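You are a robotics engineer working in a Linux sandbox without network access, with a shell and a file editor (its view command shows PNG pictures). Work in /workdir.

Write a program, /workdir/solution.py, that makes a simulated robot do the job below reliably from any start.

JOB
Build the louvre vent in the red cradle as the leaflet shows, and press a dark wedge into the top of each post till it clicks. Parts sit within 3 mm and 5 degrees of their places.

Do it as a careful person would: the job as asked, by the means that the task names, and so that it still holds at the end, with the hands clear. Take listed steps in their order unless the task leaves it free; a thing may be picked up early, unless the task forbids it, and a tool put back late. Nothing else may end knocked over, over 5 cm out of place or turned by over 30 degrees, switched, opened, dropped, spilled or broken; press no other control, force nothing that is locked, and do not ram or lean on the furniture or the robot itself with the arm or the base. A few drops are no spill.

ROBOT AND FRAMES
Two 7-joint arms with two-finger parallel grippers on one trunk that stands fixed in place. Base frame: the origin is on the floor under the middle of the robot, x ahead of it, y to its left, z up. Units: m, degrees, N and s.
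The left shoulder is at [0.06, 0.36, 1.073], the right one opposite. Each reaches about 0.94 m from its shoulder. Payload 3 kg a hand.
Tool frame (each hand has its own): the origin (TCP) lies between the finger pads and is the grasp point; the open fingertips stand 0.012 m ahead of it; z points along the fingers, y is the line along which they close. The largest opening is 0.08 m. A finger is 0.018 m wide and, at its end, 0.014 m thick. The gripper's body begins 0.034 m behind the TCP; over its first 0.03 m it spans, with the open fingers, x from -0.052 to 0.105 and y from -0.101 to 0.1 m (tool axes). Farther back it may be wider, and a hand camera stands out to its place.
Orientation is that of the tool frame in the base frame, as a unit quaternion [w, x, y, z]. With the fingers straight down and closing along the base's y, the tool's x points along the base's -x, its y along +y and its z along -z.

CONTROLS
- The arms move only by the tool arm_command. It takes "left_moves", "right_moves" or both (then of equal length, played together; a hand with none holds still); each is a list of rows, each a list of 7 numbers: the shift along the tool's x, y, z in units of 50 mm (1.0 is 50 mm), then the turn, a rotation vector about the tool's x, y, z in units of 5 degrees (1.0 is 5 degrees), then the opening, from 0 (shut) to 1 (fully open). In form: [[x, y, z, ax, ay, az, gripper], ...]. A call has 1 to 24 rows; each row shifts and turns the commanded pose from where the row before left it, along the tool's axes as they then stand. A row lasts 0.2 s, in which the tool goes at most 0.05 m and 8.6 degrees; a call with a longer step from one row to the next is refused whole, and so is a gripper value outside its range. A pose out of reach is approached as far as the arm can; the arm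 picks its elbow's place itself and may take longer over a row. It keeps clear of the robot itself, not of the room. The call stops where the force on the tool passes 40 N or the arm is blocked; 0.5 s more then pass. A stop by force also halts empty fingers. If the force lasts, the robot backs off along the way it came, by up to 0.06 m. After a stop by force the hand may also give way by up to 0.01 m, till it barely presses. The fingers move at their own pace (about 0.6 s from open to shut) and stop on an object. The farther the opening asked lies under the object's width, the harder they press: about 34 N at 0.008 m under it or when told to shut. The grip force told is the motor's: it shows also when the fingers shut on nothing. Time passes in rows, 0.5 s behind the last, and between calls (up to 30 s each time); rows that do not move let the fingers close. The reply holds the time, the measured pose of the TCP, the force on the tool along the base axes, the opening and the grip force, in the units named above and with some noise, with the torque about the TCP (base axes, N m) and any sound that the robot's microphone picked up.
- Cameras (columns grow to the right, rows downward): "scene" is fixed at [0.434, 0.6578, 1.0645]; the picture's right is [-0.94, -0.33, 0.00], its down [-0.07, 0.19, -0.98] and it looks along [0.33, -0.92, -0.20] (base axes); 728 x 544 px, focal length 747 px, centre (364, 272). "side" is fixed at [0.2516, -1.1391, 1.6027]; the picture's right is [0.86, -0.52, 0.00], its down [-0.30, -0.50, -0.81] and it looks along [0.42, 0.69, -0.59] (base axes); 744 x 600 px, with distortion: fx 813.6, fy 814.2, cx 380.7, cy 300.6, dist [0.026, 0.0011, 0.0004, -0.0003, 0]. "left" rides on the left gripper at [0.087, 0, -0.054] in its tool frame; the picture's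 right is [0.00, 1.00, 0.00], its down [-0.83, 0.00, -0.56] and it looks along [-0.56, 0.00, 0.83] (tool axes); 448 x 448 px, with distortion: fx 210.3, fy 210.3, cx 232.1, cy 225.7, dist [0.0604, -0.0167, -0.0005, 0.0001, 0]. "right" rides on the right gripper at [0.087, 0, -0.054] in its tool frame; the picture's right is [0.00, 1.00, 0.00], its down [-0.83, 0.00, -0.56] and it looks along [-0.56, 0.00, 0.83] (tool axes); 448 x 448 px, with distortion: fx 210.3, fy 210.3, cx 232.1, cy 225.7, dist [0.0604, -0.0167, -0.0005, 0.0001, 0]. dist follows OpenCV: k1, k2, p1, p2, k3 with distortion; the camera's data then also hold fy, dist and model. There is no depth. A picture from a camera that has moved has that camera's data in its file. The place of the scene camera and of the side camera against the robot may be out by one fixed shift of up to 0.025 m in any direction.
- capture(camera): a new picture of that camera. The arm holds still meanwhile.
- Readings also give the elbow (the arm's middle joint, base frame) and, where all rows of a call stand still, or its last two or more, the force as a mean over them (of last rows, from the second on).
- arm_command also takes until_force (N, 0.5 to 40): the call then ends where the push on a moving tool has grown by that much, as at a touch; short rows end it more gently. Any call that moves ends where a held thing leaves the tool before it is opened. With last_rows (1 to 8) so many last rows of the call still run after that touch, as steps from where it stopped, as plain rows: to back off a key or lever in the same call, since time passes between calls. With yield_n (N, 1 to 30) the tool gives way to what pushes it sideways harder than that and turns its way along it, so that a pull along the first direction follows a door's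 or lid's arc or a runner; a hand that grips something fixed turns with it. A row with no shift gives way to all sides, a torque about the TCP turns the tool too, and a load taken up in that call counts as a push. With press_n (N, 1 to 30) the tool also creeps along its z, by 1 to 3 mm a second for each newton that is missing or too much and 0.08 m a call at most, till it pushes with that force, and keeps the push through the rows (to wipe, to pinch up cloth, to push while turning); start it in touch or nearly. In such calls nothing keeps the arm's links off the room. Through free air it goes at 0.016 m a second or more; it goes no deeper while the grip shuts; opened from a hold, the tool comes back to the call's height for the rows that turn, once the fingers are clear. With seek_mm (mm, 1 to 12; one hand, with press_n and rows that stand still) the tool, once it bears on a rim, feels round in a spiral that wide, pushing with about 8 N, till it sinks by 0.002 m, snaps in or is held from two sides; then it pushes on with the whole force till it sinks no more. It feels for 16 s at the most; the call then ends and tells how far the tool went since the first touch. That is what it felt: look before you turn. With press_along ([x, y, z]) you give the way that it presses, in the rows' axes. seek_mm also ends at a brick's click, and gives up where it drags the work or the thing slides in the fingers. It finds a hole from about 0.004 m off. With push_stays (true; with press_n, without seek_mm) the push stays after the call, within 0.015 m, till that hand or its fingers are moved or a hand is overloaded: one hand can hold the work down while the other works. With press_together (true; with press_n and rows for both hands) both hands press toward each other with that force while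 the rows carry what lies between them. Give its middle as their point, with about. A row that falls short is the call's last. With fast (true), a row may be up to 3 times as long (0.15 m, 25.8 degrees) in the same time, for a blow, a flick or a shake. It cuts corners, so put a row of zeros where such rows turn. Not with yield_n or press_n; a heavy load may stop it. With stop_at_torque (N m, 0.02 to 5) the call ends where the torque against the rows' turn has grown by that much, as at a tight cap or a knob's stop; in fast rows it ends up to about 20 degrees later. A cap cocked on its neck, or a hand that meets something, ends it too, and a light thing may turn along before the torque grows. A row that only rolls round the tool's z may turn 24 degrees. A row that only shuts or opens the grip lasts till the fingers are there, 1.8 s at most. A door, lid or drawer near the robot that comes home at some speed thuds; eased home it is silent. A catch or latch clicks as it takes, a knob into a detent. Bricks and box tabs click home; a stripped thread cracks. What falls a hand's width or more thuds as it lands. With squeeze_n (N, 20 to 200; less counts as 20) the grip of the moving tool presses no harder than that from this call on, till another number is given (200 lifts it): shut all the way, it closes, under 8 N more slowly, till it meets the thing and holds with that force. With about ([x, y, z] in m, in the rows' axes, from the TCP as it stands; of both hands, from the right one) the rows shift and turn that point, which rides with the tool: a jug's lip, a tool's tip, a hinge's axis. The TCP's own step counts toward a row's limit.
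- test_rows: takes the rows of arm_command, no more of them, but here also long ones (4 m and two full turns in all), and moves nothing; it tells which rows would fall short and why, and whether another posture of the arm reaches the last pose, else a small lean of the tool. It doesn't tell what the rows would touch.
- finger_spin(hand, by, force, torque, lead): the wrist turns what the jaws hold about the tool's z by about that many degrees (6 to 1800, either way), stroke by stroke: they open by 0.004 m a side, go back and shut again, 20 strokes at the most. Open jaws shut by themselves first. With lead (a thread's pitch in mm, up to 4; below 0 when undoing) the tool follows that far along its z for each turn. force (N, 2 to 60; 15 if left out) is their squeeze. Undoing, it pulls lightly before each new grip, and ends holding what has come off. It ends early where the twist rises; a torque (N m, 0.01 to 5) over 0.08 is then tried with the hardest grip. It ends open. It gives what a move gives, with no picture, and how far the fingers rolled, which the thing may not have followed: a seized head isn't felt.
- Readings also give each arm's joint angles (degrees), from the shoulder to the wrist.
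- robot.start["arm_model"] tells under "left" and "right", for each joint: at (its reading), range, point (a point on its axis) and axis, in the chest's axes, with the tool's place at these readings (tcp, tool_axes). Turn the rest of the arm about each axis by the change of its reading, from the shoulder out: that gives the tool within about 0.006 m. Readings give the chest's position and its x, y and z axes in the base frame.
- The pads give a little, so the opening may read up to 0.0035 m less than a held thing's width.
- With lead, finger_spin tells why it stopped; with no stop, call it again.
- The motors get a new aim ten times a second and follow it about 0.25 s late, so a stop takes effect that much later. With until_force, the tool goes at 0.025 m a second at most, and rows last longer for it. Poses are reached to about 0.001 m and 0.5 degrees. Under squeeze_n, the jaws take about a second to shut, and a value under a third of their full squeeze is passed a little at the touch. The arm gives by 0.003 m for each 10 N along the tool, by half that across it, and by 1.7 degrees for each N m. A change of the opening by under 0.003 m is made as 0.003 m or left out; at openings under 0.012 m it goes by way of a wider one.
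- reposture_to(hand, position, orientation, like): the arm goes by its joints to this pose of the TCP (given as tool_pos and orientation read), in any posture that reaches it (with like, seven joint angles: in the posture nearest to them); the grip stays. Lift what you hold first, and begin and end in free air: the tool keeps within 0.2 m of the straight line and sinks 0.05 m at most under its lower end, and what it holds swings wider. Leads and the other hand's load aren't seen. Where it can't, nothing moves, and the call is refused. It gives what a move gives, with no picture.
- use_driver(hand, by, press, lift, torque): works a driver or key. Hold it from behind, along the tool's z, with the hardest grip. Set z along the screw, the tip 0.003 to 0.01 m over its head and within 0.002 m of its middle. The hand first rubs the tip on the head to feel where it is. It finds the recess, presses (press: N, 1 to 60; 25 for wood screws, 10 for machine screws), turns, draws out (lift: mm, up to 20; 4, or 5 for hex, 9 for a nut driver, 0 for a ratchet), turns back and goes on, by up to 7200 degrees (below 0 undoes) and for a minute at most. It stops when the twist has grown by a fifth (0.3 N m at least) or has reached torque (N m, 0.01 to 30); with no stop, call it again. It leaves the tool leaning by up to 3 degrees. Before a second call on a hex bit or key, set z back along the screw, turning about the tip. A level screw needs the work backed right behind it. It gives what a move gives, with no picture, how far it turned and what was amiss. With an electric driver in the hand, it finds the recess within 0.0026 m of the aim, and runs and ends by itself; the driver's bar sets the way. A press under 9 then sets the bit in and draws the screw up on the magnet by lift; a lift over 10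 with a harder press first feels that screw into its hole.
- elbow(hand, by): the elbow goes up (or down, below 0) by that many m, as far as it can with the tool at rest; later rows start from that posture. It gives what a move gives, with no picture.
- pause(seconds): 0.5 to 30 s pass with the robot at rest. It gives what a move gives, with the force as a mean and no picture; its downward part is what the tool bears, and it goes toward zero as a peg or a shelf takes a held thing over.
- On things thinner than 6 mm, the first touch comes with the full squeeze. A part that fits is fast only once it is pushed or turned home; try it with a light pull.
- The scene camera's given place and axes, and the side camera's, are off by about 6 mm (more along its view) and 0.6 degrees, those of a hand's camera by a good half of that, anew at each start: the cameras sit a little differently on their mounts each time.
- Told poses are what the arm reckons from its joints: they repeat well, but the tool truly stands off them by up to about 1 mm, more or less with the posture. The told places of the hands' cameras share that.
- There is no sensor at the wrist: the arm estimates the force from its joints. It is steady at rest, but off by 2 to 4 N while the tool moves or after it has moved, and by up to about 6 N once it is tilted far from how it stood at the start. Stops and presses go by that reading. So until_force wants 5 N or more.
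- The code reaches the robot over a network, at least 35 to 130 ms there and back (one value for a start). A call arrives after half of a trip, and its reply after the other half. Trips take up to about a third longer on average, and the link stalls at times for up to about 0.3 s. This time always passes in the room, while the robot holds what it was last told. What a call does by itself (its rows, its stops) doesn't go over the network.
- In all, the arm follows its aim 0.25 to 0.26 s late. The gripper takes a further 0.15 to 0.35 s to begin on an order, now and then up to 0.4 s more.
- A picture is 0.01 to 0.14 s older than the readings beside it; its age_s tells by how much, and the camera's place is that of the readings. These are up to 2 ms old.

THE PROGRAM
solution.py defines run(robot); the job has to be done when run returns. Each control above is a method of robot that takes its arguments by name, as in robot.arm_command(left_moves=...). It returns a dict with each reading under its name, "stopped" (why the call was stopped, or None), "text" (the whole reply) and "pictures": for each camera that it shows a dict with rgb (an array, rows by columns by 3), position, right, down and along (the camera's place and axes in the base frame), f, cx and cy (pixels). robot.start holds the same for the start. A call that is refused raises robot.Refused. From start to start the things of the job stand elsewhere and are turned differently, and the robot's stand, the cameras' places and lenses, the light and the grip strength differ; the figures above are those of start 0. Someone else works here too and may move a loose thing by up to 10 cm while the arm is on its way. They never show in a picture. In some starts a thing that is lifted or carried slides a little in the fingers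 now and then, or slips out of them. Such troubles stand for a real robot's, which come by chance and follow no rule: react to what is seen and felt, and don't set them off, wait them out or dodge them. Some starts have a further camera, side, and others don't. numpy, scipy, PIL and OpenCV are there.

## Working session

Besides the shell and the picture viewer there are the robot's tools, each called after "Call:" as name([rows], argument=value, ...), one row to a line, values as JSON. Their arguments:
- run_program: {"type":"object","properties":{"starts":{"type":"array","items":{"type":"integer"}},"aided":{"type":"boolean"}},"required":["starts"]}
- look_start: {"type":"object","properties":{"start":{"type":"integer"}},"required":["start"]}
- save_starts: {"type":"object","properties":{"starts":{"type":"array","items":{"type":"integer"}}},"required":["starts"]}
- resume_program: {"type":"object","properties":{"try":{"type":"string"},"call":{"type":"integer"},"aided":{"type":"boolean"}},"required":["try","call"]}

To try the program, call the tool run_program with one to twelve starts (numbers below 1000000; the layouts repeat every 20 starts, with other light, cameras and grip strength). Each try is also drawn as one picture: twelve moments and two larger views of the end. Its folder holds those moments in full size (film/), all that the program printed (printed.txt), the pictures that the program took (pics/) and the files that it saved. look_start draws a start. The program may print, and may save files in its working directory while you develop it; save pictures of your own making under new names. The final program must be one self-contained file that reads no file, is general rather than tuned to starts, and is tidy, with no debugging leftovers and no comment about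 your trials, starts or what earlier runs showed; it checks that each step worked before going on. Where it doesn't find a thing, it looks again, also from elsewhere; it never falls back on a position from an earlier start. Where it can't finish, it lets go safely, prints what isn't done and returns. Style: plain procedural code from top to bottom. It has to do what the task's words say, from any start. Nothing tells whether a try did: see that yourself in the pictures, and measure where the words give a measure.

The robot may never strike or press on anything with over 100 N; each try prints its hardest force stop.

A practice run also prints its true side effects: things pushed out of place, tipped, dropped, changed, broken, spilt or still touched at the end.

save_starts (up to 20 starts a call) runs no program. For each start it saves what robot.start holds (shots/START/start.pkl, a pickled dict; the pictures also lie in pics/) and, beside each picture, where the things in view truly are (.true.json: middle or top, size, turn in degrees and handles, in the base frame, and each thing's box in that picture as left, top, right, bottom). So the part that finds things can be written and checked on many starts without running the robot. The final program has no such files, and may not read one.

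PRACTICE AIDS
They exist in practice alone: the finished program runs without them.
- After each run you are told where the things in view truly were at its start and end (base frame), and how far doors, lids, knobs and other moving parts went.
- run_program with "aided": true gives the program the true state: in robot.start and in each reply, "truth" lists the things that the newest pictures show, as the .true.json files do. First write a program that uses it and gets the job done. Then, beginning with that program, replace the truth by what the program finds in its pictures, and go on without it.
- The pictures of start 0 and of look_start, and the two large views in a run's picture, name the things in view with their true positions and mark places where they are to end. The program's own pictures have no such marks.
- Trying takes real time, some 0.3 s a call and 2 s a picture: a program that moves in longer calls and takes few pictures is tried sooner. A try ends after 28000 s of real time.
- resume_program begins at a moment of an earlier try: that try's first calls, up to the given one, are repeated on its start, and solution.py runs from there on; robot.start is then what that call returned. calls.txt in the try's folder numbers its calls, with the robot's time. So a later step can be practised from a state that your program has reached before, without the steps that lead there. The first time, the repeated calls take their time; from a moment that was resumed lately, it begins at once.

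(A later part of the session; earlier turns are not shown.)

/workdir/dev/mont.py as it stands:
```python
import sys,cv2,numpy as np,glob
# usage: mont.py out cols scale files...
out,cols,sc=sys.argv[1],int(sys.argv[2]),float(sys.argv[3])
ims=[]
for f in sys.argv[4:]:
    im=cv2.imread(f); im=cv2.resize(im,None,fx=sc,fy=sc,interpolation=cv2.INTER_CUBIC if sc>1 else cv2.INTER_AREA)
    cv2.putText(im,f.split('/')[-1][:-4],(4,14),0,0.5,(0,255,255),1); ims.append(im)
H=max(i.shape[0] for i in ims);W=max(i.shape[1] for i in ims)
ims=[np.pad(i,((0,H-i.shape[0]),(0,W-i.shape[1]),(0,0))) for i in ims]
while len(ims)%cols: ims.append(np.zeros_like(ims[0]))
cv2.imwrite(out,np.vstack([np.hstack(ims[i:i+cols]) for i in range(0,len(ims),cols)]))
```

Call:
run_program(starts=[323,325,328,338,335,331,324,320,332,336])

```text
start 323: the program ran to its end; ended at 655 s after 279 calls; force stops 0; side effects: none; picture: runs/035_start323/film.png
truly, at the start (base frame, m): red vent cradle middle [0.789, -0.163, 0.755], turned -28.0 degrees; dark bottom rail middle [0.813, -0.499, 0.762], turned -8.0 degrees; light top rail middle [0.802, -0.582, 0.759], turned -8.0 degrees; pale slat middle [0.81, 0.213, 0.804], turned -45.0 degrees; pale slat middle [0.81, 0.169, 0.804], turned -45.0 degrees; pale slat middle [0.81, 0.125, 0.804], turned -45.0 degrees; pale slat middle [0.81, 0.081, 0.804], turned -45.0 degrees; pale slat middle [0.81, 0.037, 0.804], turned -45.0 degrees; tenoned post middle [0.826, 0.329, 0.762], turned -92.0 degrees; tenoned post middle [0.73, 0.035, 0.812], turned -90.0 degrees; dark wedge middle [0.73, 0.15, 0.773], turned -90.0 degrees; dark wedge middle [0.73, 0.1, 0.773], turned -90.0 degrees; slat rack middle [0.77, 0.125, 0.754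], turned -90.0 degrees
truly, at the end (base frame, m): red vent cradle middle [0.789, -0.164, 0.755], turned -28.0 degrees; dark bottom rail middle [0.789, -0.164, 0.773], turned -28.0 degrees; light top rail middle [0.802, -0.582, 0.759], turned -8.0 degrees; pale slat middle [0.849, -0.195, 0.825], turned -163.0 degrees; pale slat middle [0.767, -0.033, 0.743], turned -105.0 degrees; pale slat middle [0.788, -0.163, 0.825], turned -163.0 degrees; pale slat middle [0.759, -0.148, 0.825], turned 17.0 degrees; pale slat middle [0.819, -0.179, 0.825], turned -163.0 degrees; tenoned post middle [0.826, 0.329, 0.762], turned -92.0 degrees; tenoned post middle [0.729, 0.035, 0.812], turned -90.0 degrees; dark wedge middle [0.729, 0.15, 0.773], turned -90.0 degrees; dark wedge middle [0.729, 0.1, 0.773], turned -90.0 degrees
truly, parts that move: brown spares carton left bottom flap turns from 90 (shut) to 0 (open) degrees: 0 at the start, 0 to 0 on the way, 0 at the end; brown spares carton back bottom flap turns from 90 (shut) to 0 (open) degrees: 0 at the start, 0 to 0 on the way, 0 at the end
the slat has slipped out of the fingers
the slat has slipped out of the fingers
no arm can bring the slat to its seat
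no arm can bring the slat to its seat
no arm can bring the slat to its seat
no arm can bring the slat to its seat
no arm can bring the slat to its seat
no arm can bring the slat to its seat
no arm can bring the slat to its seat
no arm can bring the slat to its seat
no arm can bring the slat to its seat
Not done, because the slat does not come to sit: slat on bottom rail

start 325: the program ran to its end; ended at 398 s after 194 calls; force stops 0; side effects: none; picture: runs/035_start325/film.png
truly, at the start (base frame, m): red vent cradle middle [0.808, -0.195, 0.755], turned -157.0 degrees; dark bottom rail middle [0.825, -0.395, 0.762], turned 7.0 degrees; light top rail middle [0.782, -0.486, 0.759], turned 7.0 degrees; pale slat middle [0.845, 0.256, 0.804], turned -54.0 degrees; pale slat middle [0.838, 0.213, 0.804], turned -54.0 degrees; pale slat middle [0.83, 0.169, 0.804], turned -54.0 degrees; pale slat middle [0.823, 0.126, 0.804], turned -54.0 degrees; pale slat middle [0.816, 0.082, 0.804], turned -54.0 degrees; tenoned post middle [0.766, 0.271, 0.812], turned -99.0 degrees; tenoned post middle [0.699, -0.009, 0.753], turned 132.0 degrees; dark wedge middle [0.756, 0.207, 0.773], turned -99.0 degrees; dark wedge middle [0.747, 0.158, 0.773], turned -99.0 degrees
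truly, at the end (base frame, m): red vent cradle middle [0.808, -0.195, 0.755], turned -157.0 degrees; dark bottom rail middle [0.808, -0.196, 0.773], turned 23.0 degrees; light top rail middle [0.782, -0.486, 0.759], turned 7.0 degrees; pale slat middle [0.839, -0.182, 0.825], turned -112.0 degrees; pale slat middle [0.87, -0.169, 0.825], turned -112.0 degrees; pale slat middle [0.777, -0.209, 0.825], turned -112.0 degrees; pale slat middle [0.808, -0.195, 0.825], turned -112.0 degrees; pale slat middle [0.745, -0.222, 0.825], turned -112.0 degrees; tenoned post middle [0.766, 0.273, 0.812], turned -100.0 degrees; tenoned post middle [0.699, -0.009, 0.753], turned 132.0 degrees; dark wedge middle [0.754, 0.209, 0.773], turned -100.0 degrees; dark wedge middle [0.745, 0.16, 0.773], turned -100.0 degrees
truly, parts that move: brown spares carton back bottom flap turns from 90 (shut) to 0 (open) degrees: 0 at the start, 0 to 0 on the way, 0 at the end
the slat has slipped out of the fingers
The vent is built.

start 328: the program ran to its end; ended at 610 s after 304 calls; force stops 0; side effects: none; picture: runs/035_start328/film.png
truly, at the start (base frame, m): red vent cradle middle [0.758, -0.16, 0.755], turned 71.0 degrees; dark bottom rail middle [0.837, -0.405, 0.762], turned 173.0 degrees; light top rail middle [0.882, -0.54, 0.758], turned -2.0 degrees; pale slat middle [0.814, 0.257, 0.804], turned -45.0 degrees; pale slat middle [0.813, 0.213, 0.804], turned -45.0 degrees; pale slat middle [0.813, 0.169, 0.804], turned -45.0 degrees; pale slat middle [0.813, 0.125, 0.804], turned -45.0 degrees; pale slat middle [0.813, 0.081, 0.804], turned -45.0 degrees; tenoned post middle [0.631, 0.137, 0.753], turned -179.0 degrees; tenoned post middle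 [0.733, 0.079, 0.812], turned -90.0 degrees; dark wedge middle [0.733, 0.194, 0.773], turned -90.0 degrees; dark wedge middle [0.733, 0.144, 0.773], turned -90.0 degrees; slat rack middle [0.773, 0.169, 0.754], turned -90.0 degrees; vent rail board middle [0.808, -0.457, 0.744], turned -87.0 degrees
truly, at the end (base frame, m): red vent cradle middle [0.758, -0.16, 0.755], turned 71.0 degrees; dark bottom rail middle [0.758, -0.16, 0.773], turned -109.0 degrees; light top rail middle [0.882, -0.54, 0.758], turned -2.0 degrees; pale slat middle [0.78, -0.096, 0.825], turned -64.0 degrees; pale slat middle [0.769, -0.128, 0.825], turned -64.0 degrees; pale slat middle [0.758, -0.16, 0.825], turned -64.0 degrees; pale slat middle [0.747, -0.193, 0.825], turned -64.0 degrees; pale slat middle [0.736, -0.225, 0.825], turned 116.0 degrees; tenoned post middle [0.631, 0.137, 0.753], turned -180.0 degrees; tenoned post middle [0.733, 0.079, 0.812], turned -90.0 degrees; dark wedge middle [0.734, 0.194, 0.773], turned -90.0 degrees; dark wedge middle [0.733, 0.144, 0.773], turned -90.0 degrees
truly, parts that move: brown spares carton back bottom flap turns from 90 (shut) to 0 (open) degrees: 0 at the start, 0 to 0 on the way, 0 at the end; brown spares carton left bottom flap turns from 90 (shut) to 0 (open) degrees: 0 at the start, 0 to 0 on the way, 0 at the end; brown spares carton front bottom flap turns from 90 (shut) to 0 (open) degrees: 0 at the start, 0 to 0 on the way, 0 at the end
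the slat has slipped out of the fingers
the slat has slipped out of the fingers
the slat has slipped out of the fingers
the slat has slipped out of the fingers
the slat is not where it was
The vent is built.

start 338: the program ran to its end; ended at 540 s after 268 calls; force stops 0; side effects: none; picture: runs/035_start338/film.png
truly, at the start (base frame, m): red vent cradle middle [0.837, -0.168, 0.755], turned -49.0 degrees; dark bottom rail middle [0.8, -0.462, 0.762], turned -9.0 degrees; light top rail middle [0.84, -0.585, 0.759], turned 151.0 degrees; pale slat middle [0.81, 0.213, 0.804], turned -45.0 degrees; pale slat middle [0.81, 0.169, 0.804], turned -45.0 degrees; pale slat middle [0.81, 0.125, 0.804], turned -45.0 degrees; pale slat middle [0.81, 0.081, 0.804], turned -45.0 degrees; pale slat middle [0.81, 0.037, 0.804], turned -45.0 degrees; tenoned post middle [0.734, 0.349, 0.764], turned -89.0 degrees; tenoned post middle [0.73, 0.035, 0.812], turned -90.0 degrees; dark wedge middle [0.73, 0.15, 0.773], turned -90.0 degrees; dark wedge middle [0.73, 0.1, 0.773], turned -90.0 degrees; slat rack middle [0.77, 0.125, 0.754], turned -90.0 degrees; orange work shirt middle [0.773, 0.48, 0.75], its own corners (two of the hem, then the upper outer ends) [[0.931, 0.525, 0.749], [0.931, 0.433, 0.75], [0.828, 0.38, 0.75], [0.828, 0.58, 0.75]], the middle of its top edge [0.956, 0.48, 0.742], 29% lying open
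truly, at the end (base frame, m): red vent cradle middle [0.837, -0.168, 0.755], turned -49.0 degrees; dark bottom rail middle [0.836, -0.168, 0.773], turned -49.0 degrees; light top rail middle [0.84, -0.585, 0.759], turned 151.0 degrees; pale slat middle [0.881, -0.22, 0.825], turned -4.0 degrees; pale slat middle [0.859, -0.194, 0.825], turned 176.0 degrees; pale slat middle [0.814, -0.142, 0.825], turned -4.0 degrees; pale slat middle [0.836, -0.168, 0.825], turned -4.0 degrees; pale slat middle [0.954, -0.086, 0.743], turned -158.0 degrees; tenoned post middle [0.734, 0.349, 0.764], turned -89.0 degrees; tenoned post middle [0.729, 0.035, 0.812], turned -90.0 degrees; dark wedge middle [0.729, 0.15, 0.773], turned -90.0 degrees; dark wedge middle [0.729, 0.1, 0.773], turned -90.0 degrees
the slat has slipped out of the fingers
the slat has slipped out of the fingers
no arm can bring the slat to its seat
no arm can bring the slat to its seat
no arm can bring the slat to its seat
no arm can bring the slat to its seat
no arm can bring the slat to its seat
no arm can bring the slat to its seat
no arm can bring the slat to its seat
no arm can bring the slat to its seat
no arm can bring the slat to its seat
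Not done, because the slat does not come to sit: slat on bottom rail

start 335: the program ran to its end; ended at 464 s after 227 calls; force stops 0; side effects: none; picture: runs/035_start335/film.png
truly, at the start (base frame, m): red vent cradle middle [0.751, -0.11, 0.755], turned -65.0 degrees; dark bottom rail middle [0.826, -0.338, 0.762], turned -173.0 degrees; light top rail middle [0.891, -0.487, 0.759], turned -168.0 degrees; pale slat middle [0.806, 0.312, 0.804], turned -42.0 degrees; pale slat middle [0.808, 0.268, 0.804], turned -42.0 degrees; pale slat middle [0.81, 0.224, 0.804], turned -42.0 degrees; pale slat middle [0.812, 0.181, 0.804], turned -42.0 degrees; pale slat middle [0.814, 0.137, 0.804], turned -42.0 degrees; tenoned post middle [0.701, 0.44, 0.771], turned -1.0 degrees; tenoned post middle [0.735, 0.131, 0.812], turned -87.0 degrees; dark wedge middle [0.729, 0.246, 0.773], turned -87.0 degrees; dark wedge middle [0.731, 0.196, 0.773], turned -87.0 degrees; vent rail board middle [0.803, -0.411, 0.744], turned -90.0 degrees; slat rack middle [0.77, 0.222, 0.754], turned -87.0 degrees
truly, at the end (base frame, m): red vent cradle middle [0.751, -0.11, 0.755], turned -65.0 degrees; dark bottom rail middle [0.751, -0.11, 0.773], turned 115.0 degrees; light top rail middle [0.891, -0.487, 0.759], turned -168.0 degrees; pale slat middle [0.992, 0.189, 0.743], turned 114.0 degrees; pale slat middle [0.779, -0.172, 0.825], turned 160.0 degrees; pale slat middle [0.765, -0.141, 0.825], turned 160.0 degrees; pale slat middle [0.736, -0.079, 0.825], turned 160.0 degrees; pale slat middle [0.751, -0.11, 0.825], turned 160.0 degrees; tenoned post middle [0.701, 0.44, 0.771], turned -1.0 degrees; tenoned post middle [0.735, 0.131,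 0.812], turned -87.0 degrees; dark wedge middle [0.729, 0.246, 0.773], turned -87.0 degrees; dark wedge middle [0.732, 0.196, 0.773], turned -87.0 degrees
truly, parts that move: brown spares carton right bottom flap turns from 90 (shut) to 0 (open) degrees: -0 at the start, -0 to -0 on the way, -0 at the end; brown spares carton back bottom flap turns from 90 (shut) to 0 (open) degrees: 0 at the start, 0 to 0 on the way, 0 at the end
the slat has slipped out of the fingers
the slat has slipped out of the fingers
no arm can bring the slat to its seat
no arm can bring the slat to its seat
no arm can bring the slat to its seat
no arm can bring the slat to its seat
no arm can bring the slat to its seat
no arm can bring the slat to its seat
no arm can bring the slat to its seat
no arm can bring the slat to its seat
no arm can bring the slat to its seat
Not done, because the slat does not come to sit: slat on bottom rail

start 331: the program ran to its end; ended at 382 s after 184 calls; force stops 0; side effects: none; picture: runs/035_start331/film.png
truly, at the start (base frame, m): red vent cradle middle [0.763, 0.008, 0.755], turned -30.0 degrees; dark bottom rail middle [0.792, -0.269, 0.762], turned 13.0 degrees; light top rail middle [0.776, -0.393, 0.759], turned 11.0 degrees; pale slat middle [0.76, 0.363, 0.804], turned -45.0 degrees; pale slat middle [0.76, 0.319, 0.804], turned -45.0 degrees; pale slat middle [0.76, 0.275, 0.804], turned -45.0 degrees; pale slat middle [0.76, 0.231, 0.804], turned -45.0 degrees; pale slat middle [0.76, 0.187, 0.804], turned -45.0 degrees; tenoned post middle [0.68, 0.365, 0.812], turned -90.0 degrees; tenoned post middle [0.68, 0.185, 0.812], turned -90.0 degrees; dark wedge middle [0.68, 0.3, 0.773], turned -90.0 degrees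; dark wedge middle [0.68, 0.25, 0.773], turned -90.0 degrees; slat rack middle [0.72, 0.275, 0.754], turned -90.0 degrees; vent rail board middle [0.768, -0.352, 0.744], turned -79.0 degrees
truly, at the end (base frame, m): red vent cradle middle [0.763, 0.008, 0.755], turned -30.0 degrees; dark bottom rail middle [0.763, 0.008, 0.773], turned -30.0 degrees; light top rail middle [0.776, -0.393, 0.759], turned 11.0 degrees; pale slat middle [0.705, 0.042, 0.825], turned -165.0 degrees; pale slat middle [0.793, -0.009, 0.825], turned 15.0 degrees; pale slat middle [0.763, 0.007, 0.825], turned 15.0 degrees; pale slat middle [0.734, 0.024, 0.825], turned -165.0 degrees; pale slat middle [0.822, -0.026, 0.825], turned 15.0 degrees; tenoned post middle [0.681, 0.365, 0.812], turned -90.0 degrees; tenoned post middle [0.68, 0.185, 0.812], turned -90.0 degrees; dark wedge middle [0.681, 0.3, 0.773], turned -90.0 degrees; dark wedge middle [0.681, 0.251, 0.773], turned -90.0 degrees; slat rack middle [0.721, 0.275, 0.754], turned -90.0 degrees
truly, parts that move: brown spares carton right bottom flap turns from 90 (shut) to 0 (open) degrees: -0 at the start, -0 to -0 on the way, -0 at the end; brown spares carton back bottom flap turns from 90 (shut) to 0 (open) degrees: 0 at the start, 0 to 0 on the way, 0 at the end
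the slat has slipped out of the fingers
the slat has slipped out of the fingers
The vent is built.

start 324: the program ran to its end; ended at 218 s after 106 calls; force stops 0; side effects: none; picture: runs/035_start324/film.png
truly, at the start (base frame, m): red vent cradle middle [0.714, -0.189, 0.755], turned 179.0 degrees; dark bottom rail middle [0.778, -0.429, 0.762], turned -2.0 degrees; light top rail middle [0.719, -0.537, 0.759], turned -175.0 degrees; pale slat middle [0.756, 0.265, 0.804], turned -46.0 degrees; pale slat middle [0.756, 0.221, 0.804], turned -46.0 degrees; pale slat middle [0.755, 0.177, 0.804], turned -46.0 degrees; pale slat middle [0.754, 0.133, 0.804], turned -46.0 degrees; pale slat middle [0.754, 0.089, 0.804], turned -46.0 degrees; tenoned post middle [0.676, 0.268, 0.812], turned -91.0 degrees; tenoned post middle [0.674, 0.088, 0.812], turned -91.0 degrees; dark wedge middle [0.675, 0.203, 0.773], turned -91.0 degrees; dark wedge middle [0.675, 0.153, 0.773], turned -91.0 degrees; orange work shirt middle [0.723, 0.53, 0.751], its own corners (two of the hem, then the upper outer ends) [[0.881, 0.575, 0.748], [0.881, 0.483, 0.75], [0.778, 0.43, 0.75], [0.778, 0.63, 0.75]], the middle of its top edge [0.906, 0.53, 0.742], 29% lying open; vent rail board middle [0.776, -0.471, 0.744], turned -92.0 degrees
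truly, at the end (base frame, m): red vent cradle middle [0.714, -0.189, 0.755], turned 179.0 degrees; dark bottom rail middle [0.714, -0.189, 0.773], turned -1.0 degrees; light top rail middle [0.719, -0.537, 0.759], turned -175.0 degrees; pale slat middle [0.748, -0.19, 0.825], turned 44.0 degrees; pale slat middle [0.68, -0.188, 0.825], turned 44.0 degrees; pale slat middle [0.646, -0.188, 0.825], turned 44.0 degrees; pale slat middle [0.782, -0.19, 0.825], turned -136.0 degrees; pale slat middle [0.714, -0.189, 0.825], turned -136.0 degrees; tenoned post middle [0.677, 0.268, 0.812], turned -91.0 degrees; tenoned post middle [0.674, 0.088, 0.812], turned -91.0 degrees; dark wedge middle [0.676, 0.203, 0.773], turned -91.0 degrees; dark wedge middle [0.675, 0.153, 0.773], turned -91.0 degrees; orange work shirt middle [0.723, 0.53, 0.751], its own corners (two of the hem, then the upper outer ends) [[0.881, 0.575, 0.748], [0.881, 0.483, 0.75], [0.778, 0.43, 0.75], [0.778, 0.63, 0.75]], the middle of its top edge [0.906, 0.53, 0.742], 29% lying open
The vent is built.

start 320: the program ran to its end; ended at 503 s after 217 calls; force stops 0; side effects: none; picture: runs/035_start320/film.png
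truly, at the start (base frame, m): red vent cradle middle [0.732, -0.197, 0.755], turned -159.0 degrees; dark bottom rail middle [0.705, -0.459, 0.76], turned -13.0 degrees; light top rail middle [0.824, -0.595, 0.759], turned -178.0 degrees; pale slat middle [0.78, 0.154, 0.804], turned -41.0 degrees; pale slat middle [0.783, 0.111, 0.804], turned -41.0 degrees; pale slat middle [0.786, 0.067, 0.804], turned -41.0 degrees; pale slat middle [0.789, 0.023, 0.804], turned -41.0 degrees; pale slat middle [0.792, -0.021, 0.804], turned -41.0 degrees; tenoned post middle [0.7, 0.151, 0.812], turned -86.0 degrees; tenoned post middle [0.712, -0.028, 0.812], turned -86.0 degrees; dark wedge middle [0.705, 0.086, 0.773], turned -86.0 degrees; dark wedge middle [0.708, 0.037, 0.773], turned -86.0 degrees; slat rack middle [0.746, 0.064, 0.754], turned -86.0 degrees; vent rail board middle [0.753, -0.554, 0.744], turned -94.0 degrees
truly, at the end (base frame, m): 
truly, parts that move: brown spares carton back bottom flap turns from 90 (shut) to 0 (open) degrees: 0 at the start, 0 to 0 on the way, 0 at the end
the slat has slipped out of the fingers
the slat has slipped out of the fingers
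no arm can bring the slat to its seat
no arm can bring the slat to its seat
no arm can bring the slat to its seat
no arm can bring the slat to its seat
no arm can bring the slat to its seat
no arm can bring the slat to its seat
no arm can bring the slat to its seat
no arm can bring the slat to its seat
no arm can bring the slat to its seat
Not done, because the slat does not come to sit: slat on bottom rail

start 332: the program ran to its end; ended at 324 s after 154 calls; force stops 0; side effects: none; picture: runs/035_start332/film.png
truly, at the start (base frame, m): red vent cradle middle [0.737, -0.221, 0.755], turned 60.0 degrees; dark bottom rail middle [0.739, -0.516, 0.762], turned 22.0 degrees; light top rail middle [0.77, -0.594, 0.759], turned 22.0 degrees; pale slat middle [0.76, 0.163, 0.804], turned -45.0 degrees; pale slat middle [0.76, 0.119, 0.804], turned -45.0 degrees; pale slat middle [0.76, 0.075, 0.804], turned -45.0 degrees; pale slat middle [0.76, 0.031, 0.804], turned -45.0 degrees; pale slat middle [0.76, -0.013, 0.804], turned -45.0 degrees; tenoned post middle [0.567, 0.137, 0.753], turned -17.0 degrees; tenoned post middle [0.566, 0.042, 0.753], turned -17.0 degrees; dark wedge middle [0.68, 0.1, 0.773], turned -90.0 degrees; dark wedge middle [0.68, 0.05, 0.773], turned -90.0 degrees; slat rack middle [0.72, 0.075, 0.754], turned -90.0 degrees; orange work shirt middle [0.723, 0.43, 0.751], its own corners (two of the hem, then the upper outer ends) [[0.88, 0.475, 0.748], [0.881, 0.383, 0.75], [0.778, 0.33, 0.75], [0.778, 0.53, 0.75]], the middle of its top edge [0.906, 0.43, 0.742], 29% lying open
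truly, at the end (base frame, m): red vent cradle middle [0.737, -0.221, 0.755], turned 60.0 degrees; dark bottom rail middle [0.737, -0.221, 0.773], turned 60.0 degrees; light top rail middle [0.77, -0.594, 0.759], turned 22.0 degrees; pale slat middle [0.771, -0.163, 0.825], turned -75.0 degrees; pale slat middle [0.754, -0.192, 0.825], turned -75.0 degrees; pale slat middle [0.737, -0.222, 0.825], turned -75.0 degrees; pale slat middle [0.719, -0.251, 0.825], turned 105.0 degrees; pale slat middle [0.702, -0.28, 0.825], turned -75.0 degrees; tenoned post middle [0.567, 0.137, 0.753], turned -17.0 degrees; tenoned post middle [0.566, 0.042, 0.753], turned -17.0 degrees; dark wedge middle [0.68, 0.1, 0.773], turned -90.0 degrees; dark wedge middle [0.68, 0.05, 0.773], turned -90.0 degrees; orange work shirt middle [0.723, 0.43, 0.751], its own corners (two of the hem, then the upper outer ends) [[0.88, 0.475, 0.748], [0.881, 0.383, 0.75], [0.778, 0.33, 0.75], [0.778, 0.53, 0.75]], the middle of its top edge [0.906, 0.43, 0.742], 29% lying open
the slat has slipped out of the fingers
the slat has slipped out of the fingers
The vent is built.

start 336: the program ran to its end; ended at 426 s after 194 calls; force stops 0; side effects: none; picture: runs/035_start336/film.png
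truly, at the start (base frame, m): red vent cradle middle [0.779, -0.212, 0.755], turned 37.0 degrees; dark bottom rail middle [0.825, -0.521, 0.762], turned 170.0 degrees; light top rail middle [0.702, -0.605, 0.759], turned -3.0 degrees; pale slat middle [0.764, 0.158, 0.804], turned -48.0 degrees; pale slat middle [0.761, 0.114, 0.804], turned -48.0 degrees; pale slat middle [0.758, 0.07, 0.804], turned -48.0 degrees; pale slat middle [0.756, 0.026, 0.804], turned -48.0 degrees; pale slat middle [0.753, -0.018, 0.804], turned -48.0 degrees; tenoned post middle [0.684, 0.165, 0.812], turned -93.0 degrees; tenoned post middle [0.673, -0.015, 0.812], turned -93.0 degrees; dark wedge middle [0.68, 0.1, 0.773], turned -93.0 degrees; dark wedge middle [0.677, 0.05, 0.773], turned -93.0 degrees; slat rack middle [0.718, 0.073, 0.754], turned -93.0 degrees; orange work shirt middle [0.723, 0.43, 0.751], its own corners (two of the hem, then the upper outer ends) [[0.88, 0.475, 0.748], [0.881, 0.383, 0.75], [0.778, 0.33, 0.75], [0.778, 0.53, 0.75]], the middle of its top edge [0.906, 0.43, 0.742], 29% lying open; vent rail board middle [0.738, -0.536, 0.744], turned -91.0 degrees
truly, at the end (base frame, m): red vent cradle middle [0.778, -0.213, 0.755], turned 37.0 degrees; dark bottom rail middle [0.778, -0.213, 0.773], turned -143.0 degrees; light top rail middle [0.702, -0.605, 0.759], turned -3.0 degrees; pale slat middle [0.778, -0.213, 0.825], turned 82.0 degrees; pale slat middle [0.751, -0.233, 0.825], turned 82.0 degrees; pale slat middle [0.805, -0.192, 0.825], turned -98.0 degrees; pale slat middle [0.724, -0.254, 0.825], turned -98.0 degrees; pale slat middle [0.832, -0.171, 0.825], turned -98.0 degrees; tenoned post middle [0.682, 0.172, 0.812], turned -94.0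 degrees; tenoned post middle [0.67, -0.008, 0.812], turned -93.0 degrees; dark wedge middle [0.678, 0.108, 0.773], turned -94.0 degrees; dark wedge middle [0.674, 0.058, 0.773], turned -94.0 degrees; orange work shirt middle [0.723, 0.43, 0.751], its own corners (two of the hem, then the upper outer ends) [[0.88, 0.475, 0.748], [0.881, 0.383, 0.75], [0.778, 0.33, 0.75], [0.778, 0.53, 0.75]], the middle of its top edge [0.906, 0.43, 0.742], 29% lying open; vent rail board middle [0.738, -0.536, 0.744], turned -91.0 degrees
the slat has slipped out of the fingers
the slat has slipped out of the fingers
The vent is built.
```

```bash
cd /workdir; for r in 323 320; do echo == $r; grep -E "SLIDE|>>>|confirm" runs/035_start$r/log.txt | cut -c1-150 | head -14; done; l(){ ls runs/035_start$1/v*.jpg | tail -3 | head -1; }; python3 dev/mont.py /tmp/m.jpg 3 0.55 $(l 323) $(l 320) $(l 338)
```

```text
== 323
     confirm 0.81 [0.7712 0.1245 0.7389|0.1 0.0 -90.0]
     confirm 0.90 [0.8250 0.2704 0.7494|-58.9 61.1 72.6]
>>> TESTDROP ['slat 2'] [0.8509, -0.195, 0.9894]
>>> the slat has slipped out of the fingers
     confirm 0.89 [0.7094 -0.2245 0.7503|75.0 50.6 91.6]
>>> TESTDROP ['slat 2'] [0.6884, -0.0792, 1.033]
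>>> the slat has slipped out of the fingers
     confirm 0.98 [0.7150 -0.0184 0.7419|76.0 57.7 57.9]
>>> no arm can bring the slat to its seat
     confirm 0.91 [0.7141 -0.0182 0.7442|76.1 57.9 57.7]
>>> no arm can bring the slat to its seat
     confirm 0.92 [0.7147 -0.0186 0.7438|76.0 57.8 57.7]
>>> no arm can bring the slat to its seat
     confirm 0.94 [0.8208 -0.0480 0.7432|61.1 -80.4 -80.8]
== 320
     confirm 0.85 [0.7054 -0.4613 0.7450|-10.1 -1.6 -13.0]
>>> TESTDROP ['slat 5'] [0.7933, -0.0211, 0.919]
>>> the slat has slipped out of the fingers
     confirm 0.84 [0.9405 -0.0540 0.7415|30.6 -109.7 -110.0]
>>> TESTDROP ['slat 4'] [0.7875, 0.0016, 0.9932]
>>> the slat has slipped out of the fingers
     confirm 0.99 [0.7568 0.0381 0.7768|56.8 -81.8 -114.1]
>>> no arm can bring the slat to its seat
     confirm 0.87 [0.8829 0.0400 0.7425|87.8 24.4 24.6]
>>> no arm can bring the slat to its seat
     confirm 0.86 [0.8826 0.0409 0.7425|87.9 24.5 24.5]
>>> no arm can bring the slat to its seat
     confirm 0.84 [0.9395 -0.0533 0.7422|30.7 -109.2 -110.0]
>>> no arm can bring the slat to its seat
```

View /tmp/m.jpg

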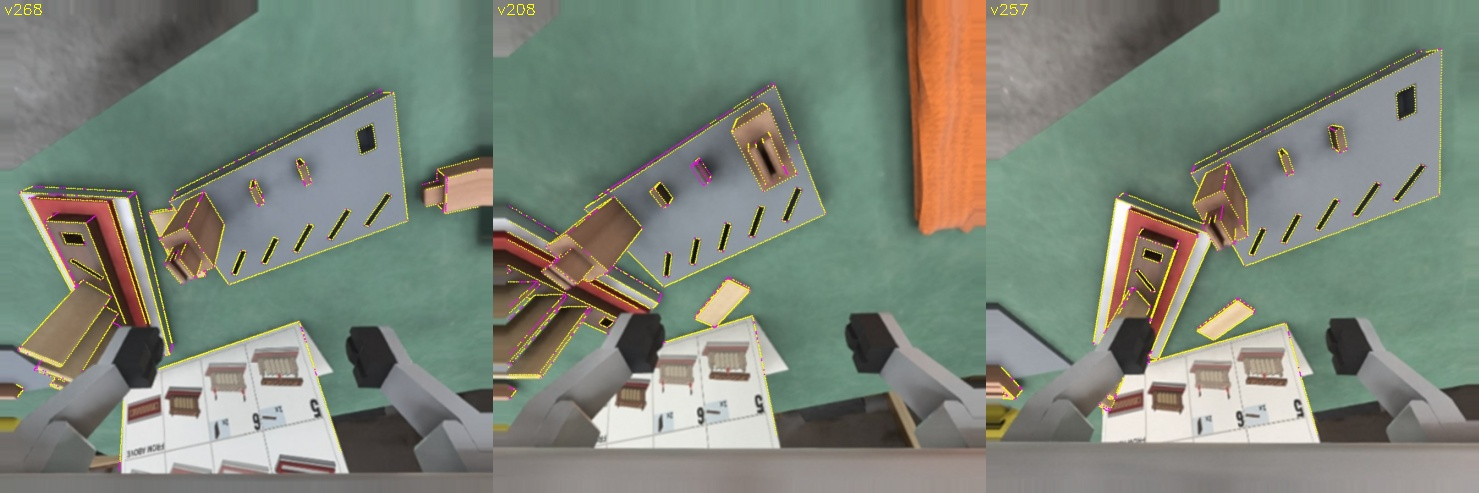

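```bash
cd /workdir && cat dev/conf.py && wc -l src/* && cat src/3_plan.py
```

```text
DROP = {'slat': 0.5}
MAXDROPS = 2
DROPROWS = (3, 14)
SEED = 0
FRONT = 0.6
ORIGINS = []
FLIP = []
RESUME = None
STOP_AFTER = 'slat'
  306 src/1_shapes.py
  351 src/2_vision.py
  264 src/3_plan.py
  167 src/4_move.py
  205 src/5_track.py
  336 src/6_job.py
 1629 total


# ---------------------------------------------------------------- choosing grips and routes

DOWN = np.diag([-1.0, 1, -1, 1])
FULL_STRETCH = 0.712  # from the shoulder to the wrist
SYMMETRY = np.array([at(), at(yaw=180)])
PRECARIOUS = 40  # the cost of standing a part on the bench between two grips
BENCH_SPOTS = [at(x, y) for x in (0.05, 0.09, 0.14, 0.20, 0.26) for y in (0, 0.05, -0.05, 0.1, -0.1)]  # from its edge


def grips(yaw, width, points, leans, cost):
    """Grips as (tool pose in the part's frame, width, cost). A lean below 0 lowers the hand's camera."""
    return [(at(*point) @ at(yaw=yaw + flip) @ DOWN @ frame(turn=(0, lean, 0)), width,
             cost + (point[0] / 0.04) ** 2 + (lean / (20 if lean > 0 else 28)) ** 2)
            for point in points for flip in (0, 180) for lean in leans]


def side_grips(yaw, width, places, leans):
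    """Grips across a part, with the fingertips just short of its middle plane."""
    return [(at(z=z, yaw=yaw + flip) @ DOWN @ frame(turn=(0, lean, 0))
             @ at(z=-0.013 - 0.009 * abs(np.tan(np.radians(lean - 90)))),
             width, 2 * (lean > 0) + ((abs(lean) - 90) / 20) ** 2 + ((z - places[0]) / 0.025) ** 2)
            for z in places for flip in (0, 180) for lean in leans]


def tumbled_grips(name, thickness):
    """Grips on a rail that lies on one of its edges or upside down."""
    on_edge = grips(0, thickness, [(x, 0, 0.018) for x in (-0.05, 0, 0.05)], (-8, 0, 15, 30), 0)
    upturned = grips(0, 0.044, [(x, 0, thickness + 0.001) for x in (-0.04, 0, 0.04)], (15, 28, 40), 0)
    turns = frame((0, 0, thickness / 2), [(90, 0, 0), (-90, 0, 0)])
    return ([(turn @ pose, *rest) for pose, *rest in on_edge for turn in turns]
            + [(END_OVER_END[name] @ pose, *rest) for pose, *rest in upturned])


LEANS = (-44, -36, -28, -20, -12, 0, 12, 20, 28, 36)
ALONG_RAIL = (-0.06, -0.04, -0.02, 0, 0.02, 0.04, 0.06)

# Grips from above, with which a part can be seated.
GRIPS = {
    'bottom rail': grips(0, 0.044, [(x, 0, 0.026) for x in ALONG_RAIL], (-8, 0), 0)
    + grips(0, 0.044, [(x, 0, 0.029) for x in ALONG_RAIL], (15, 30, 40), 0),
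    'top rail': grips(0, 0.044, [(x, 0, 0.018) for x in ALONG_RAIL], (-8, 0), 0)
    + grips(0, 0.044, [(x, 0, 0.021) for x in ALONG_RAIL], (0, 15, 30, 40), 0.5),
    'slat': grips(90, 0.04, [(0, 0, 0.104)], LEANS, 0) + grips(0, 0.006, [(0, 0, 0.105)], LEANS, 0.5),
    'post': grips(0, 0.044, [(0, 0, 0.094)], LEANS, 0) + grips(0, 0.022, [(0, 0, 0.115)], LEANS, 0.5)
    + grips(90, 0.014, [(0, 0, 0.115)], LEANS, 0.7),
    'wedge': grips(0, 0.02, [(0, 0, 0.032)], LEANS + (44, 52), 0) + grips(90, 0.0066, [(0, 0, 0.032)], LEANS, 25),
}

# Grips on a part that does not stand upright; it is then held upright for the other hand to take.
SIDE_LEANS = (-45, -60, -75, -90, -105, -120, 75, 90, 105, 120, 135)
SIDE_GRIPS = {
    'slat': side_grips(90, 0.04, (0.045, 0.06, 0.025, 0.008), SIDE_LEANS)
    + side_grips(0, 0.006, (0.045, 0.06, 0.025, 0.008), SIDE_LEANS),
    'post': side_grips(0, 0.044, (0.05, 0.03), SIDE_LEANS) + side_grips(90, 0.026, (0.05, 0.03), SIDE_LEANS),
    'wedge': side_grips(0, 0.02, (0.008,), SIDE_LEANS[2:]) + side_grips(90, 0.0045, (0.008,), SIDE_LEANS[2:]),
    'bottom rail': tumbled_grips('bottom rail', 0.026),
    'top rail': tumbled_grips('top rail', 0.02),
}


def posture(hand, tools):
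    """With the elbow up: the arm's stretch, the bend of its wrist and the roll of its last joint."""
    z = tools[..., :3, 2]
    line = tools[..., :3, 3] - 0.207 * z - hands[hand]['shoulder']
    forearm = line
    for _ in range(3):
        offset = unit(forearm - z * dot(forearm, z))
        stretch = norm(line - 0.088 * offset, axis=-1, keepdims=True)
        ahead = unit(line - 0.088 * offset)
        droop = np.arccos(np.clip((stretch ** 2 + 0.0476) / (0.7856 * stretch), -1, 1)) + 0.211
        forearm = ahead * np.cos(droop) - unit((0, 0, 1) - ahead * ahead[..., 2:]) * np.sin(droop)
    roll = np.degrees(np.arctan2(dot(offset, tools[..., :3, 1]), -dot(offset, tools[..., :3, 0])))
    roll = ((-roll if hand == 'left' else roll) + 225) % 360 - 225
    return stretch[..., 0], np.degrees(np.arccos(np.clip(dot(forearm, z), -1, 1)))[..., 0], roll[..., 0]


def strain(hand, tools):
    """The cost of holding the tool in these poses; infinite where the arm can't."""
    stretch, bend, roll = posture(hand, tools)
    cost = (np.maximum(stretch - 0.69, 0) / 0.02) ** 2 + (np.maximum(35 - bend, 0) / 15) ** 2 + 0.3 * (roll / 180) ** 2
    cost += (np.maximum(abs(roll + 45) - 135, 0) / 12) ** 2
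    able = (stretch < FULL_STRETCH) & (stretch > 0.3) & (bend > 12) & (bend < 150) & (abs(roll + 45) < 157)
    return np.where(able, cost, np.inf)


def sky(but=()):
    """The height above which a hand and its load pass over everything except the leaflet."""
    return heights(blocks_of(fixed_things([*but, 'leaflet'])))[1].max(initial=bench['top'] + 0.13) + 0.018


def rate(hand, name, part, choices, around):
    """For a part in this pose: the cost of each grip, and how wide the fingers can open there."""
    tools = part @ np.array([grip[0] for grip in choices])
    rise = max(0, sky([name]) - heights(part @ SHAPES[kind(name)]['blocks'])[0].min())
    cost = np.maximum(strain(hand, tools), strain(hand, at(z=rise) @ tools)) + [grip[2] for grip in choices]
    cost[tools[:, 2, 2] > -0.6] = np.inf
    for pose in [pose for failed, pose in setbacks if failed == hand]:
        cost += 8 * ((norm((tools - pose)[:, :3, 3], axis=1) < 0.015) & (norm(turn_of(inv(pose) @ tools), axis=1) < 10))
    openings = np.zeros(len(tools))
    able = np.nonzero(np.isfinite(cost))[0]
    if len(able):
        spares = np.array([0.011, 0.006, 0.003])
        wide = np.array([choices[i][1] for i in able])[:, None] + 2 * spares
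        fingers = np.array([tools[i] @ FINGERS[round(opening * 1000)] for i, row in zip(able, wide) for opening in row])
        tight = crowding(clearance(fingers, around), 0.002).reshape(-1, 3) + 0.002 / spares
        cost[able] += tight.min(1) + crowding(clearance(tools[able, None] @ HAND_BLOCKS, around) - 0.002, 0.005)
        openings[able] = np.minimum(wide[np.arange(len(able)), tight.argmin(1)], 0.08)
    return cost, openings


def crowding(gap, scale):
    return np.where(gap > 0.0003, scale / np.maximum(gap, 0.0003), np.inf)


def seat_pose(seat, name):
    """A seat is a holder and the number of its hole, or 'bench' and the number of a spot to stand on."""
    holder, number = seat
    if holder == 'bench':
        return at(bench['front'], 0, bench['top']) @ BENCH_SPOTS[number]
    return pose_of(holder) @ SEATS[kind(holder), kind(name)][0][number]


def occupant(seat, name):
    """The part of this one's kind that sits in the seat, if any."""
    for other in family(seat[0]):
        if kind(other) == kind(name) and norm(pose_of(other)[:2, 3] - seat_pose(seat, name)[:2, 3]) < 0.012:
            return other


def free_seats(name):
    holders = [holder for holder in where if (kind(holder), kind(name)) in SEATS and root_of(holder) in FIXTURES]
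    seats = [(holder, i) for holder in holders for i in range(len(SEATS[kind(holder), kind(name)][0]))]
    return [seat for seat in seats if occupant(seat, name) is None]


def free_spots(name):
    spots = [('bench', i) for i in range(len(BENCH_SPOTS))]
    bodies = np.array([seat_pose(spot, name) for spot in spots])[:, None] @ SHAPES[kind(name)]['blocks']
    return [spot for spot, gap in zip(spots, clearance(bodies, blocks_of(fixed_things([name])))) if gap > 0.025][:3]


def self_clear(name, choices):
    """Those grips in which the part stays clear of the hand's body."""
    bodies = np.array([grip[0] for grip in choices])[:, None] @ HAND_BLOCKS
    return [grip for grip, gap in zip(choices, clearance(bodies, SHAPES[kind(name)]['blocks'])) if gap > 0.003]


def ways(name, goal):
    """The seats open to a part, the cost from each on to the goal, and the cost through each by hand and grip."""
    choices, around = self_clear(name, GRIPS[kind(name)]), obstacles([name])
    seats = [goal] + [seat for seat in free_seats(name) if seat != goal] + free_spots(name)
    costs = np.array([[[rate(hand, name, seat_pose(seat, name) @ twin, choices, around)[0] for twin in SYMMETRY]
                       for hand in hands] for seat in seats]).min(2)
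    hop = (costs[:, None] + costs[None]).min((2, 3)) + [[PRECARIOUS if seat[0] == 'bench' else 5] for seat in seats]
    togo = np.r_[0, np.full(len(seats) - 1, np.inf)]
    for _ in range(3):
        togo = np.minimum(togo, (hop + togo).min(1))
    return seats, togo, costs + togo[:, None, None]


def retreat(tools):
    """The two poses by which a hand draws back from a part that it has handed over, without sinking far."""
    back = tools @ at(z=-0.03)
    return back, frame(-0.14 * unit(np.minimum(tools[..., :3, 2], (1, 1, 0)))) @ back


def offering(hand, grip, around):
    """The cost and the pose of the tool that holds a part upright, in a side grip, for the other hand to take."""
    grip = grip @ frame(turn=(0, max(0, 40 - np.degrees(np.arccos(grip[2, 2]))), 0))  # a wrist can't point straight up
    height, across = sky() + max(0.1, -heights(grip @ WRIST)[0] - 0.05), -np.sign(hands[hand]['shoulder'][1])
    places = [(0.63, y * across, height) for y in (0, 0.07, 0.14)]
    tools = np.concatenate([frame(place, np.arange(24)[:, None] * (0, 0, 15)) for place in places]) @ grip
    way = np.stack([tools, *retreat(tools)], 1)
    cost = strain(hand, way).max(1) + crowding(clearance(way @ WRIST, around), 0.01)
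    cost += 6 - 6 * unit(tools[:, :2, 2]) @ (0.34, 0.94 * across) + 4 * across * tools[:, 1, 3]
    return cost.min(), tools[cost.argmin()]


def surroundings(name):
    """All that the fingers must keep clear of when they take a part."""
    giver = where[name][0]
    if giver not in hands:
        return obstacles([name])
    return np.concatenate([obstacles([name]), hand_blocks(giver), [pose_of(giver) @ WRIST]])


def best_grip(name, goal):
    """The cost of a part's cheapest way to its goal seat, and the hand and the grip that it begins with."""
    choices, around, giver = self_clear(name, GRIPS[kind(name)]), surroundings(name), where[name][0]
    onward, options = ways(name, goal)[2], []
    ends = [np.eye(4)] + [END_OVER_END['slat']] * (kind(name) == 'slat' and giver is None)
    for (h, hand), end in itertools.product(enumerate(hands), ends):
        if hand != giver:
            cost = rate(hand, name, pose_of(name) @ end, choices, around)[0] + onward[:, h].min(0)
            options += [(total, hand, grip, end) for total, grip in zip(cost, choices)]
        if giver is None:
            sides = SIDE_GRIPS[kind(name)]
            cost = rate(hand, name, pose_of(name) @ end, sides, around)[0]
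            cost += 8 + min(onward[:, 1 - h].min(), PRECARIOUS + onward.min())
            options += [(total + offering(hand, grip[0], around)[0], hand, grip, end)
                        for total, grip in zip(cost, sides) if np.isfinite(total)]
    cost, hand, grip, end = min(options, key=itemgetter(0))
    where[name] = giver, where[name][1] @ end
    return cost, hand, grip


def best_seat(name, goal):
    """For a part as it is held: the cost of its cheapest way, and that way's first seat, twin pose and opening."""
    hand, held = where[name]
    seats, togo, _ = ways(name, goal)
    grip, options = (inv(held), hands[hand]['width'], 0), []
    for (seat, onward), twin in itertools.product(zip(seats, togo), SYMMETRY):
        cost, opening = rate(hand, name, seat_pose(seat, name) @ twin, [grip], obstacles())
        options.append((cost[0] + onward, seat, twin, opening[0]))
    return min(options, key=itemgetter(0))


def touches(name):
    """The easiest ways to set shut fingertips on top of a part: their cost, the hand and the tool's pose."""
    body, around, options = blocks_of([name])[0], obstacles([name]), []
    stances = np.array([at(yaw=yaw) @ DOWN @ frame(turn=(0, lean, 0)) @ at(0.009 * np.sign(lean), 0, -0.012)
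                        for yaw in range(0, 360, 30) for lean in (0, -20, 20, -36, 36, -48, 48, 60)])
    for share in (0, 0.4, -0.4, 0.8, -0.8):
        point = body[:3, 3] + share * body[:3, norm(body[:3, :3], axis=0).argmax()]
        tools = at(z=1 / abs(inv(body)[:3, 2]).max()) @ frame(point) @ stances
        cost = crowding(clearance(tools[:, None] @ FINGERS[0], around), 0.002) + 3 * share ** 2 + 3 + 3 * tools[:, 2, 2]
        cost += crowding(clearance(tools[:, None] @ HAND_BLOCKS, around) - 0.002, 0.01)
        for hand in hands:
            total = cost + np.maximum(strain(hand, tools), strain(hand, at(z=sky() - point[2]) @ tools))
            options += [(total[i], hand, tools[i]) for i in np.argsort(total)[:4] if np.isfinite(total[i])]
    return options


def best_drag(name):
    """For a loose part that no grip reaches: a hand, and the poses between which it drags the part toward reach."""
    part, body, middle, around = pose_of(name), blocks_of([name]), middle_of(name)[:3, 3], obstacles([name])
    floor, bulk = heights(body)[0].min(), np.concatenate([FINGERS[0], HAND_BLOCKS])
    starts, best = touches(name), (np.inf, None)

    def awkwardness(step):
        remote = 60 + 200 * min(norm((moved(step, middle) - state['shoulder'])[:2]) for state in hands.values())
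        return min(remote, *(rate(hand, name, step @ part, SIDE_GRIPS[kind(name)], around)[0].min() for hand in hands))

    bar = awkwardness(np.eye(4))
    for heading in range(0, 360, 10):
        steps = frame(np.arange(56)[:, None] * 0.005 * at(yaw=heading)[:3, 0])
        gaps = clearance(at(z=0.003) @ steps[:, None] @ body, around)
        climb = np.maximum(min(gaps[0], 0) - gaps, 0)  # a leaning part can slide a little way up what it leans on
        free = (np.diff(climb, prepend=0) < 0.002) & (climb < 0.02)
        free &= borne(middle[:2] + steps[:, :2, 3], floor - 0.006, around)
        free &= steps[:, 0, 3] >= min(0, bench['front'] + 0.04 - middle[0])
        steps[:, 2, 3] = climb
        ends = [awkwardness(step) for step in steps[:np.cumprod(free).sum():3]]
        cost, count = min(((max(pair) + 0.3 * i + 500 * climb[:3 * i + 3].max(), 3 * i + 3)
                           for i, pair in enumerate(zip(ends, ends[1:]))), default=(np.inf, 0))
        for effort, hand, tool in starts if cost < bar else ():
            if cost + effort < best[0]:
                way = steps[:count] @ tool
                total = cost + effort + strain(hand, way[-1])
                total += crowding(clearance(way[:, None] @ bulk, around).min(), 0.002)
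                best = min(best, (total, (hand, way[0], way[-1])), key=itemgetter(0))
    return best[1]
```

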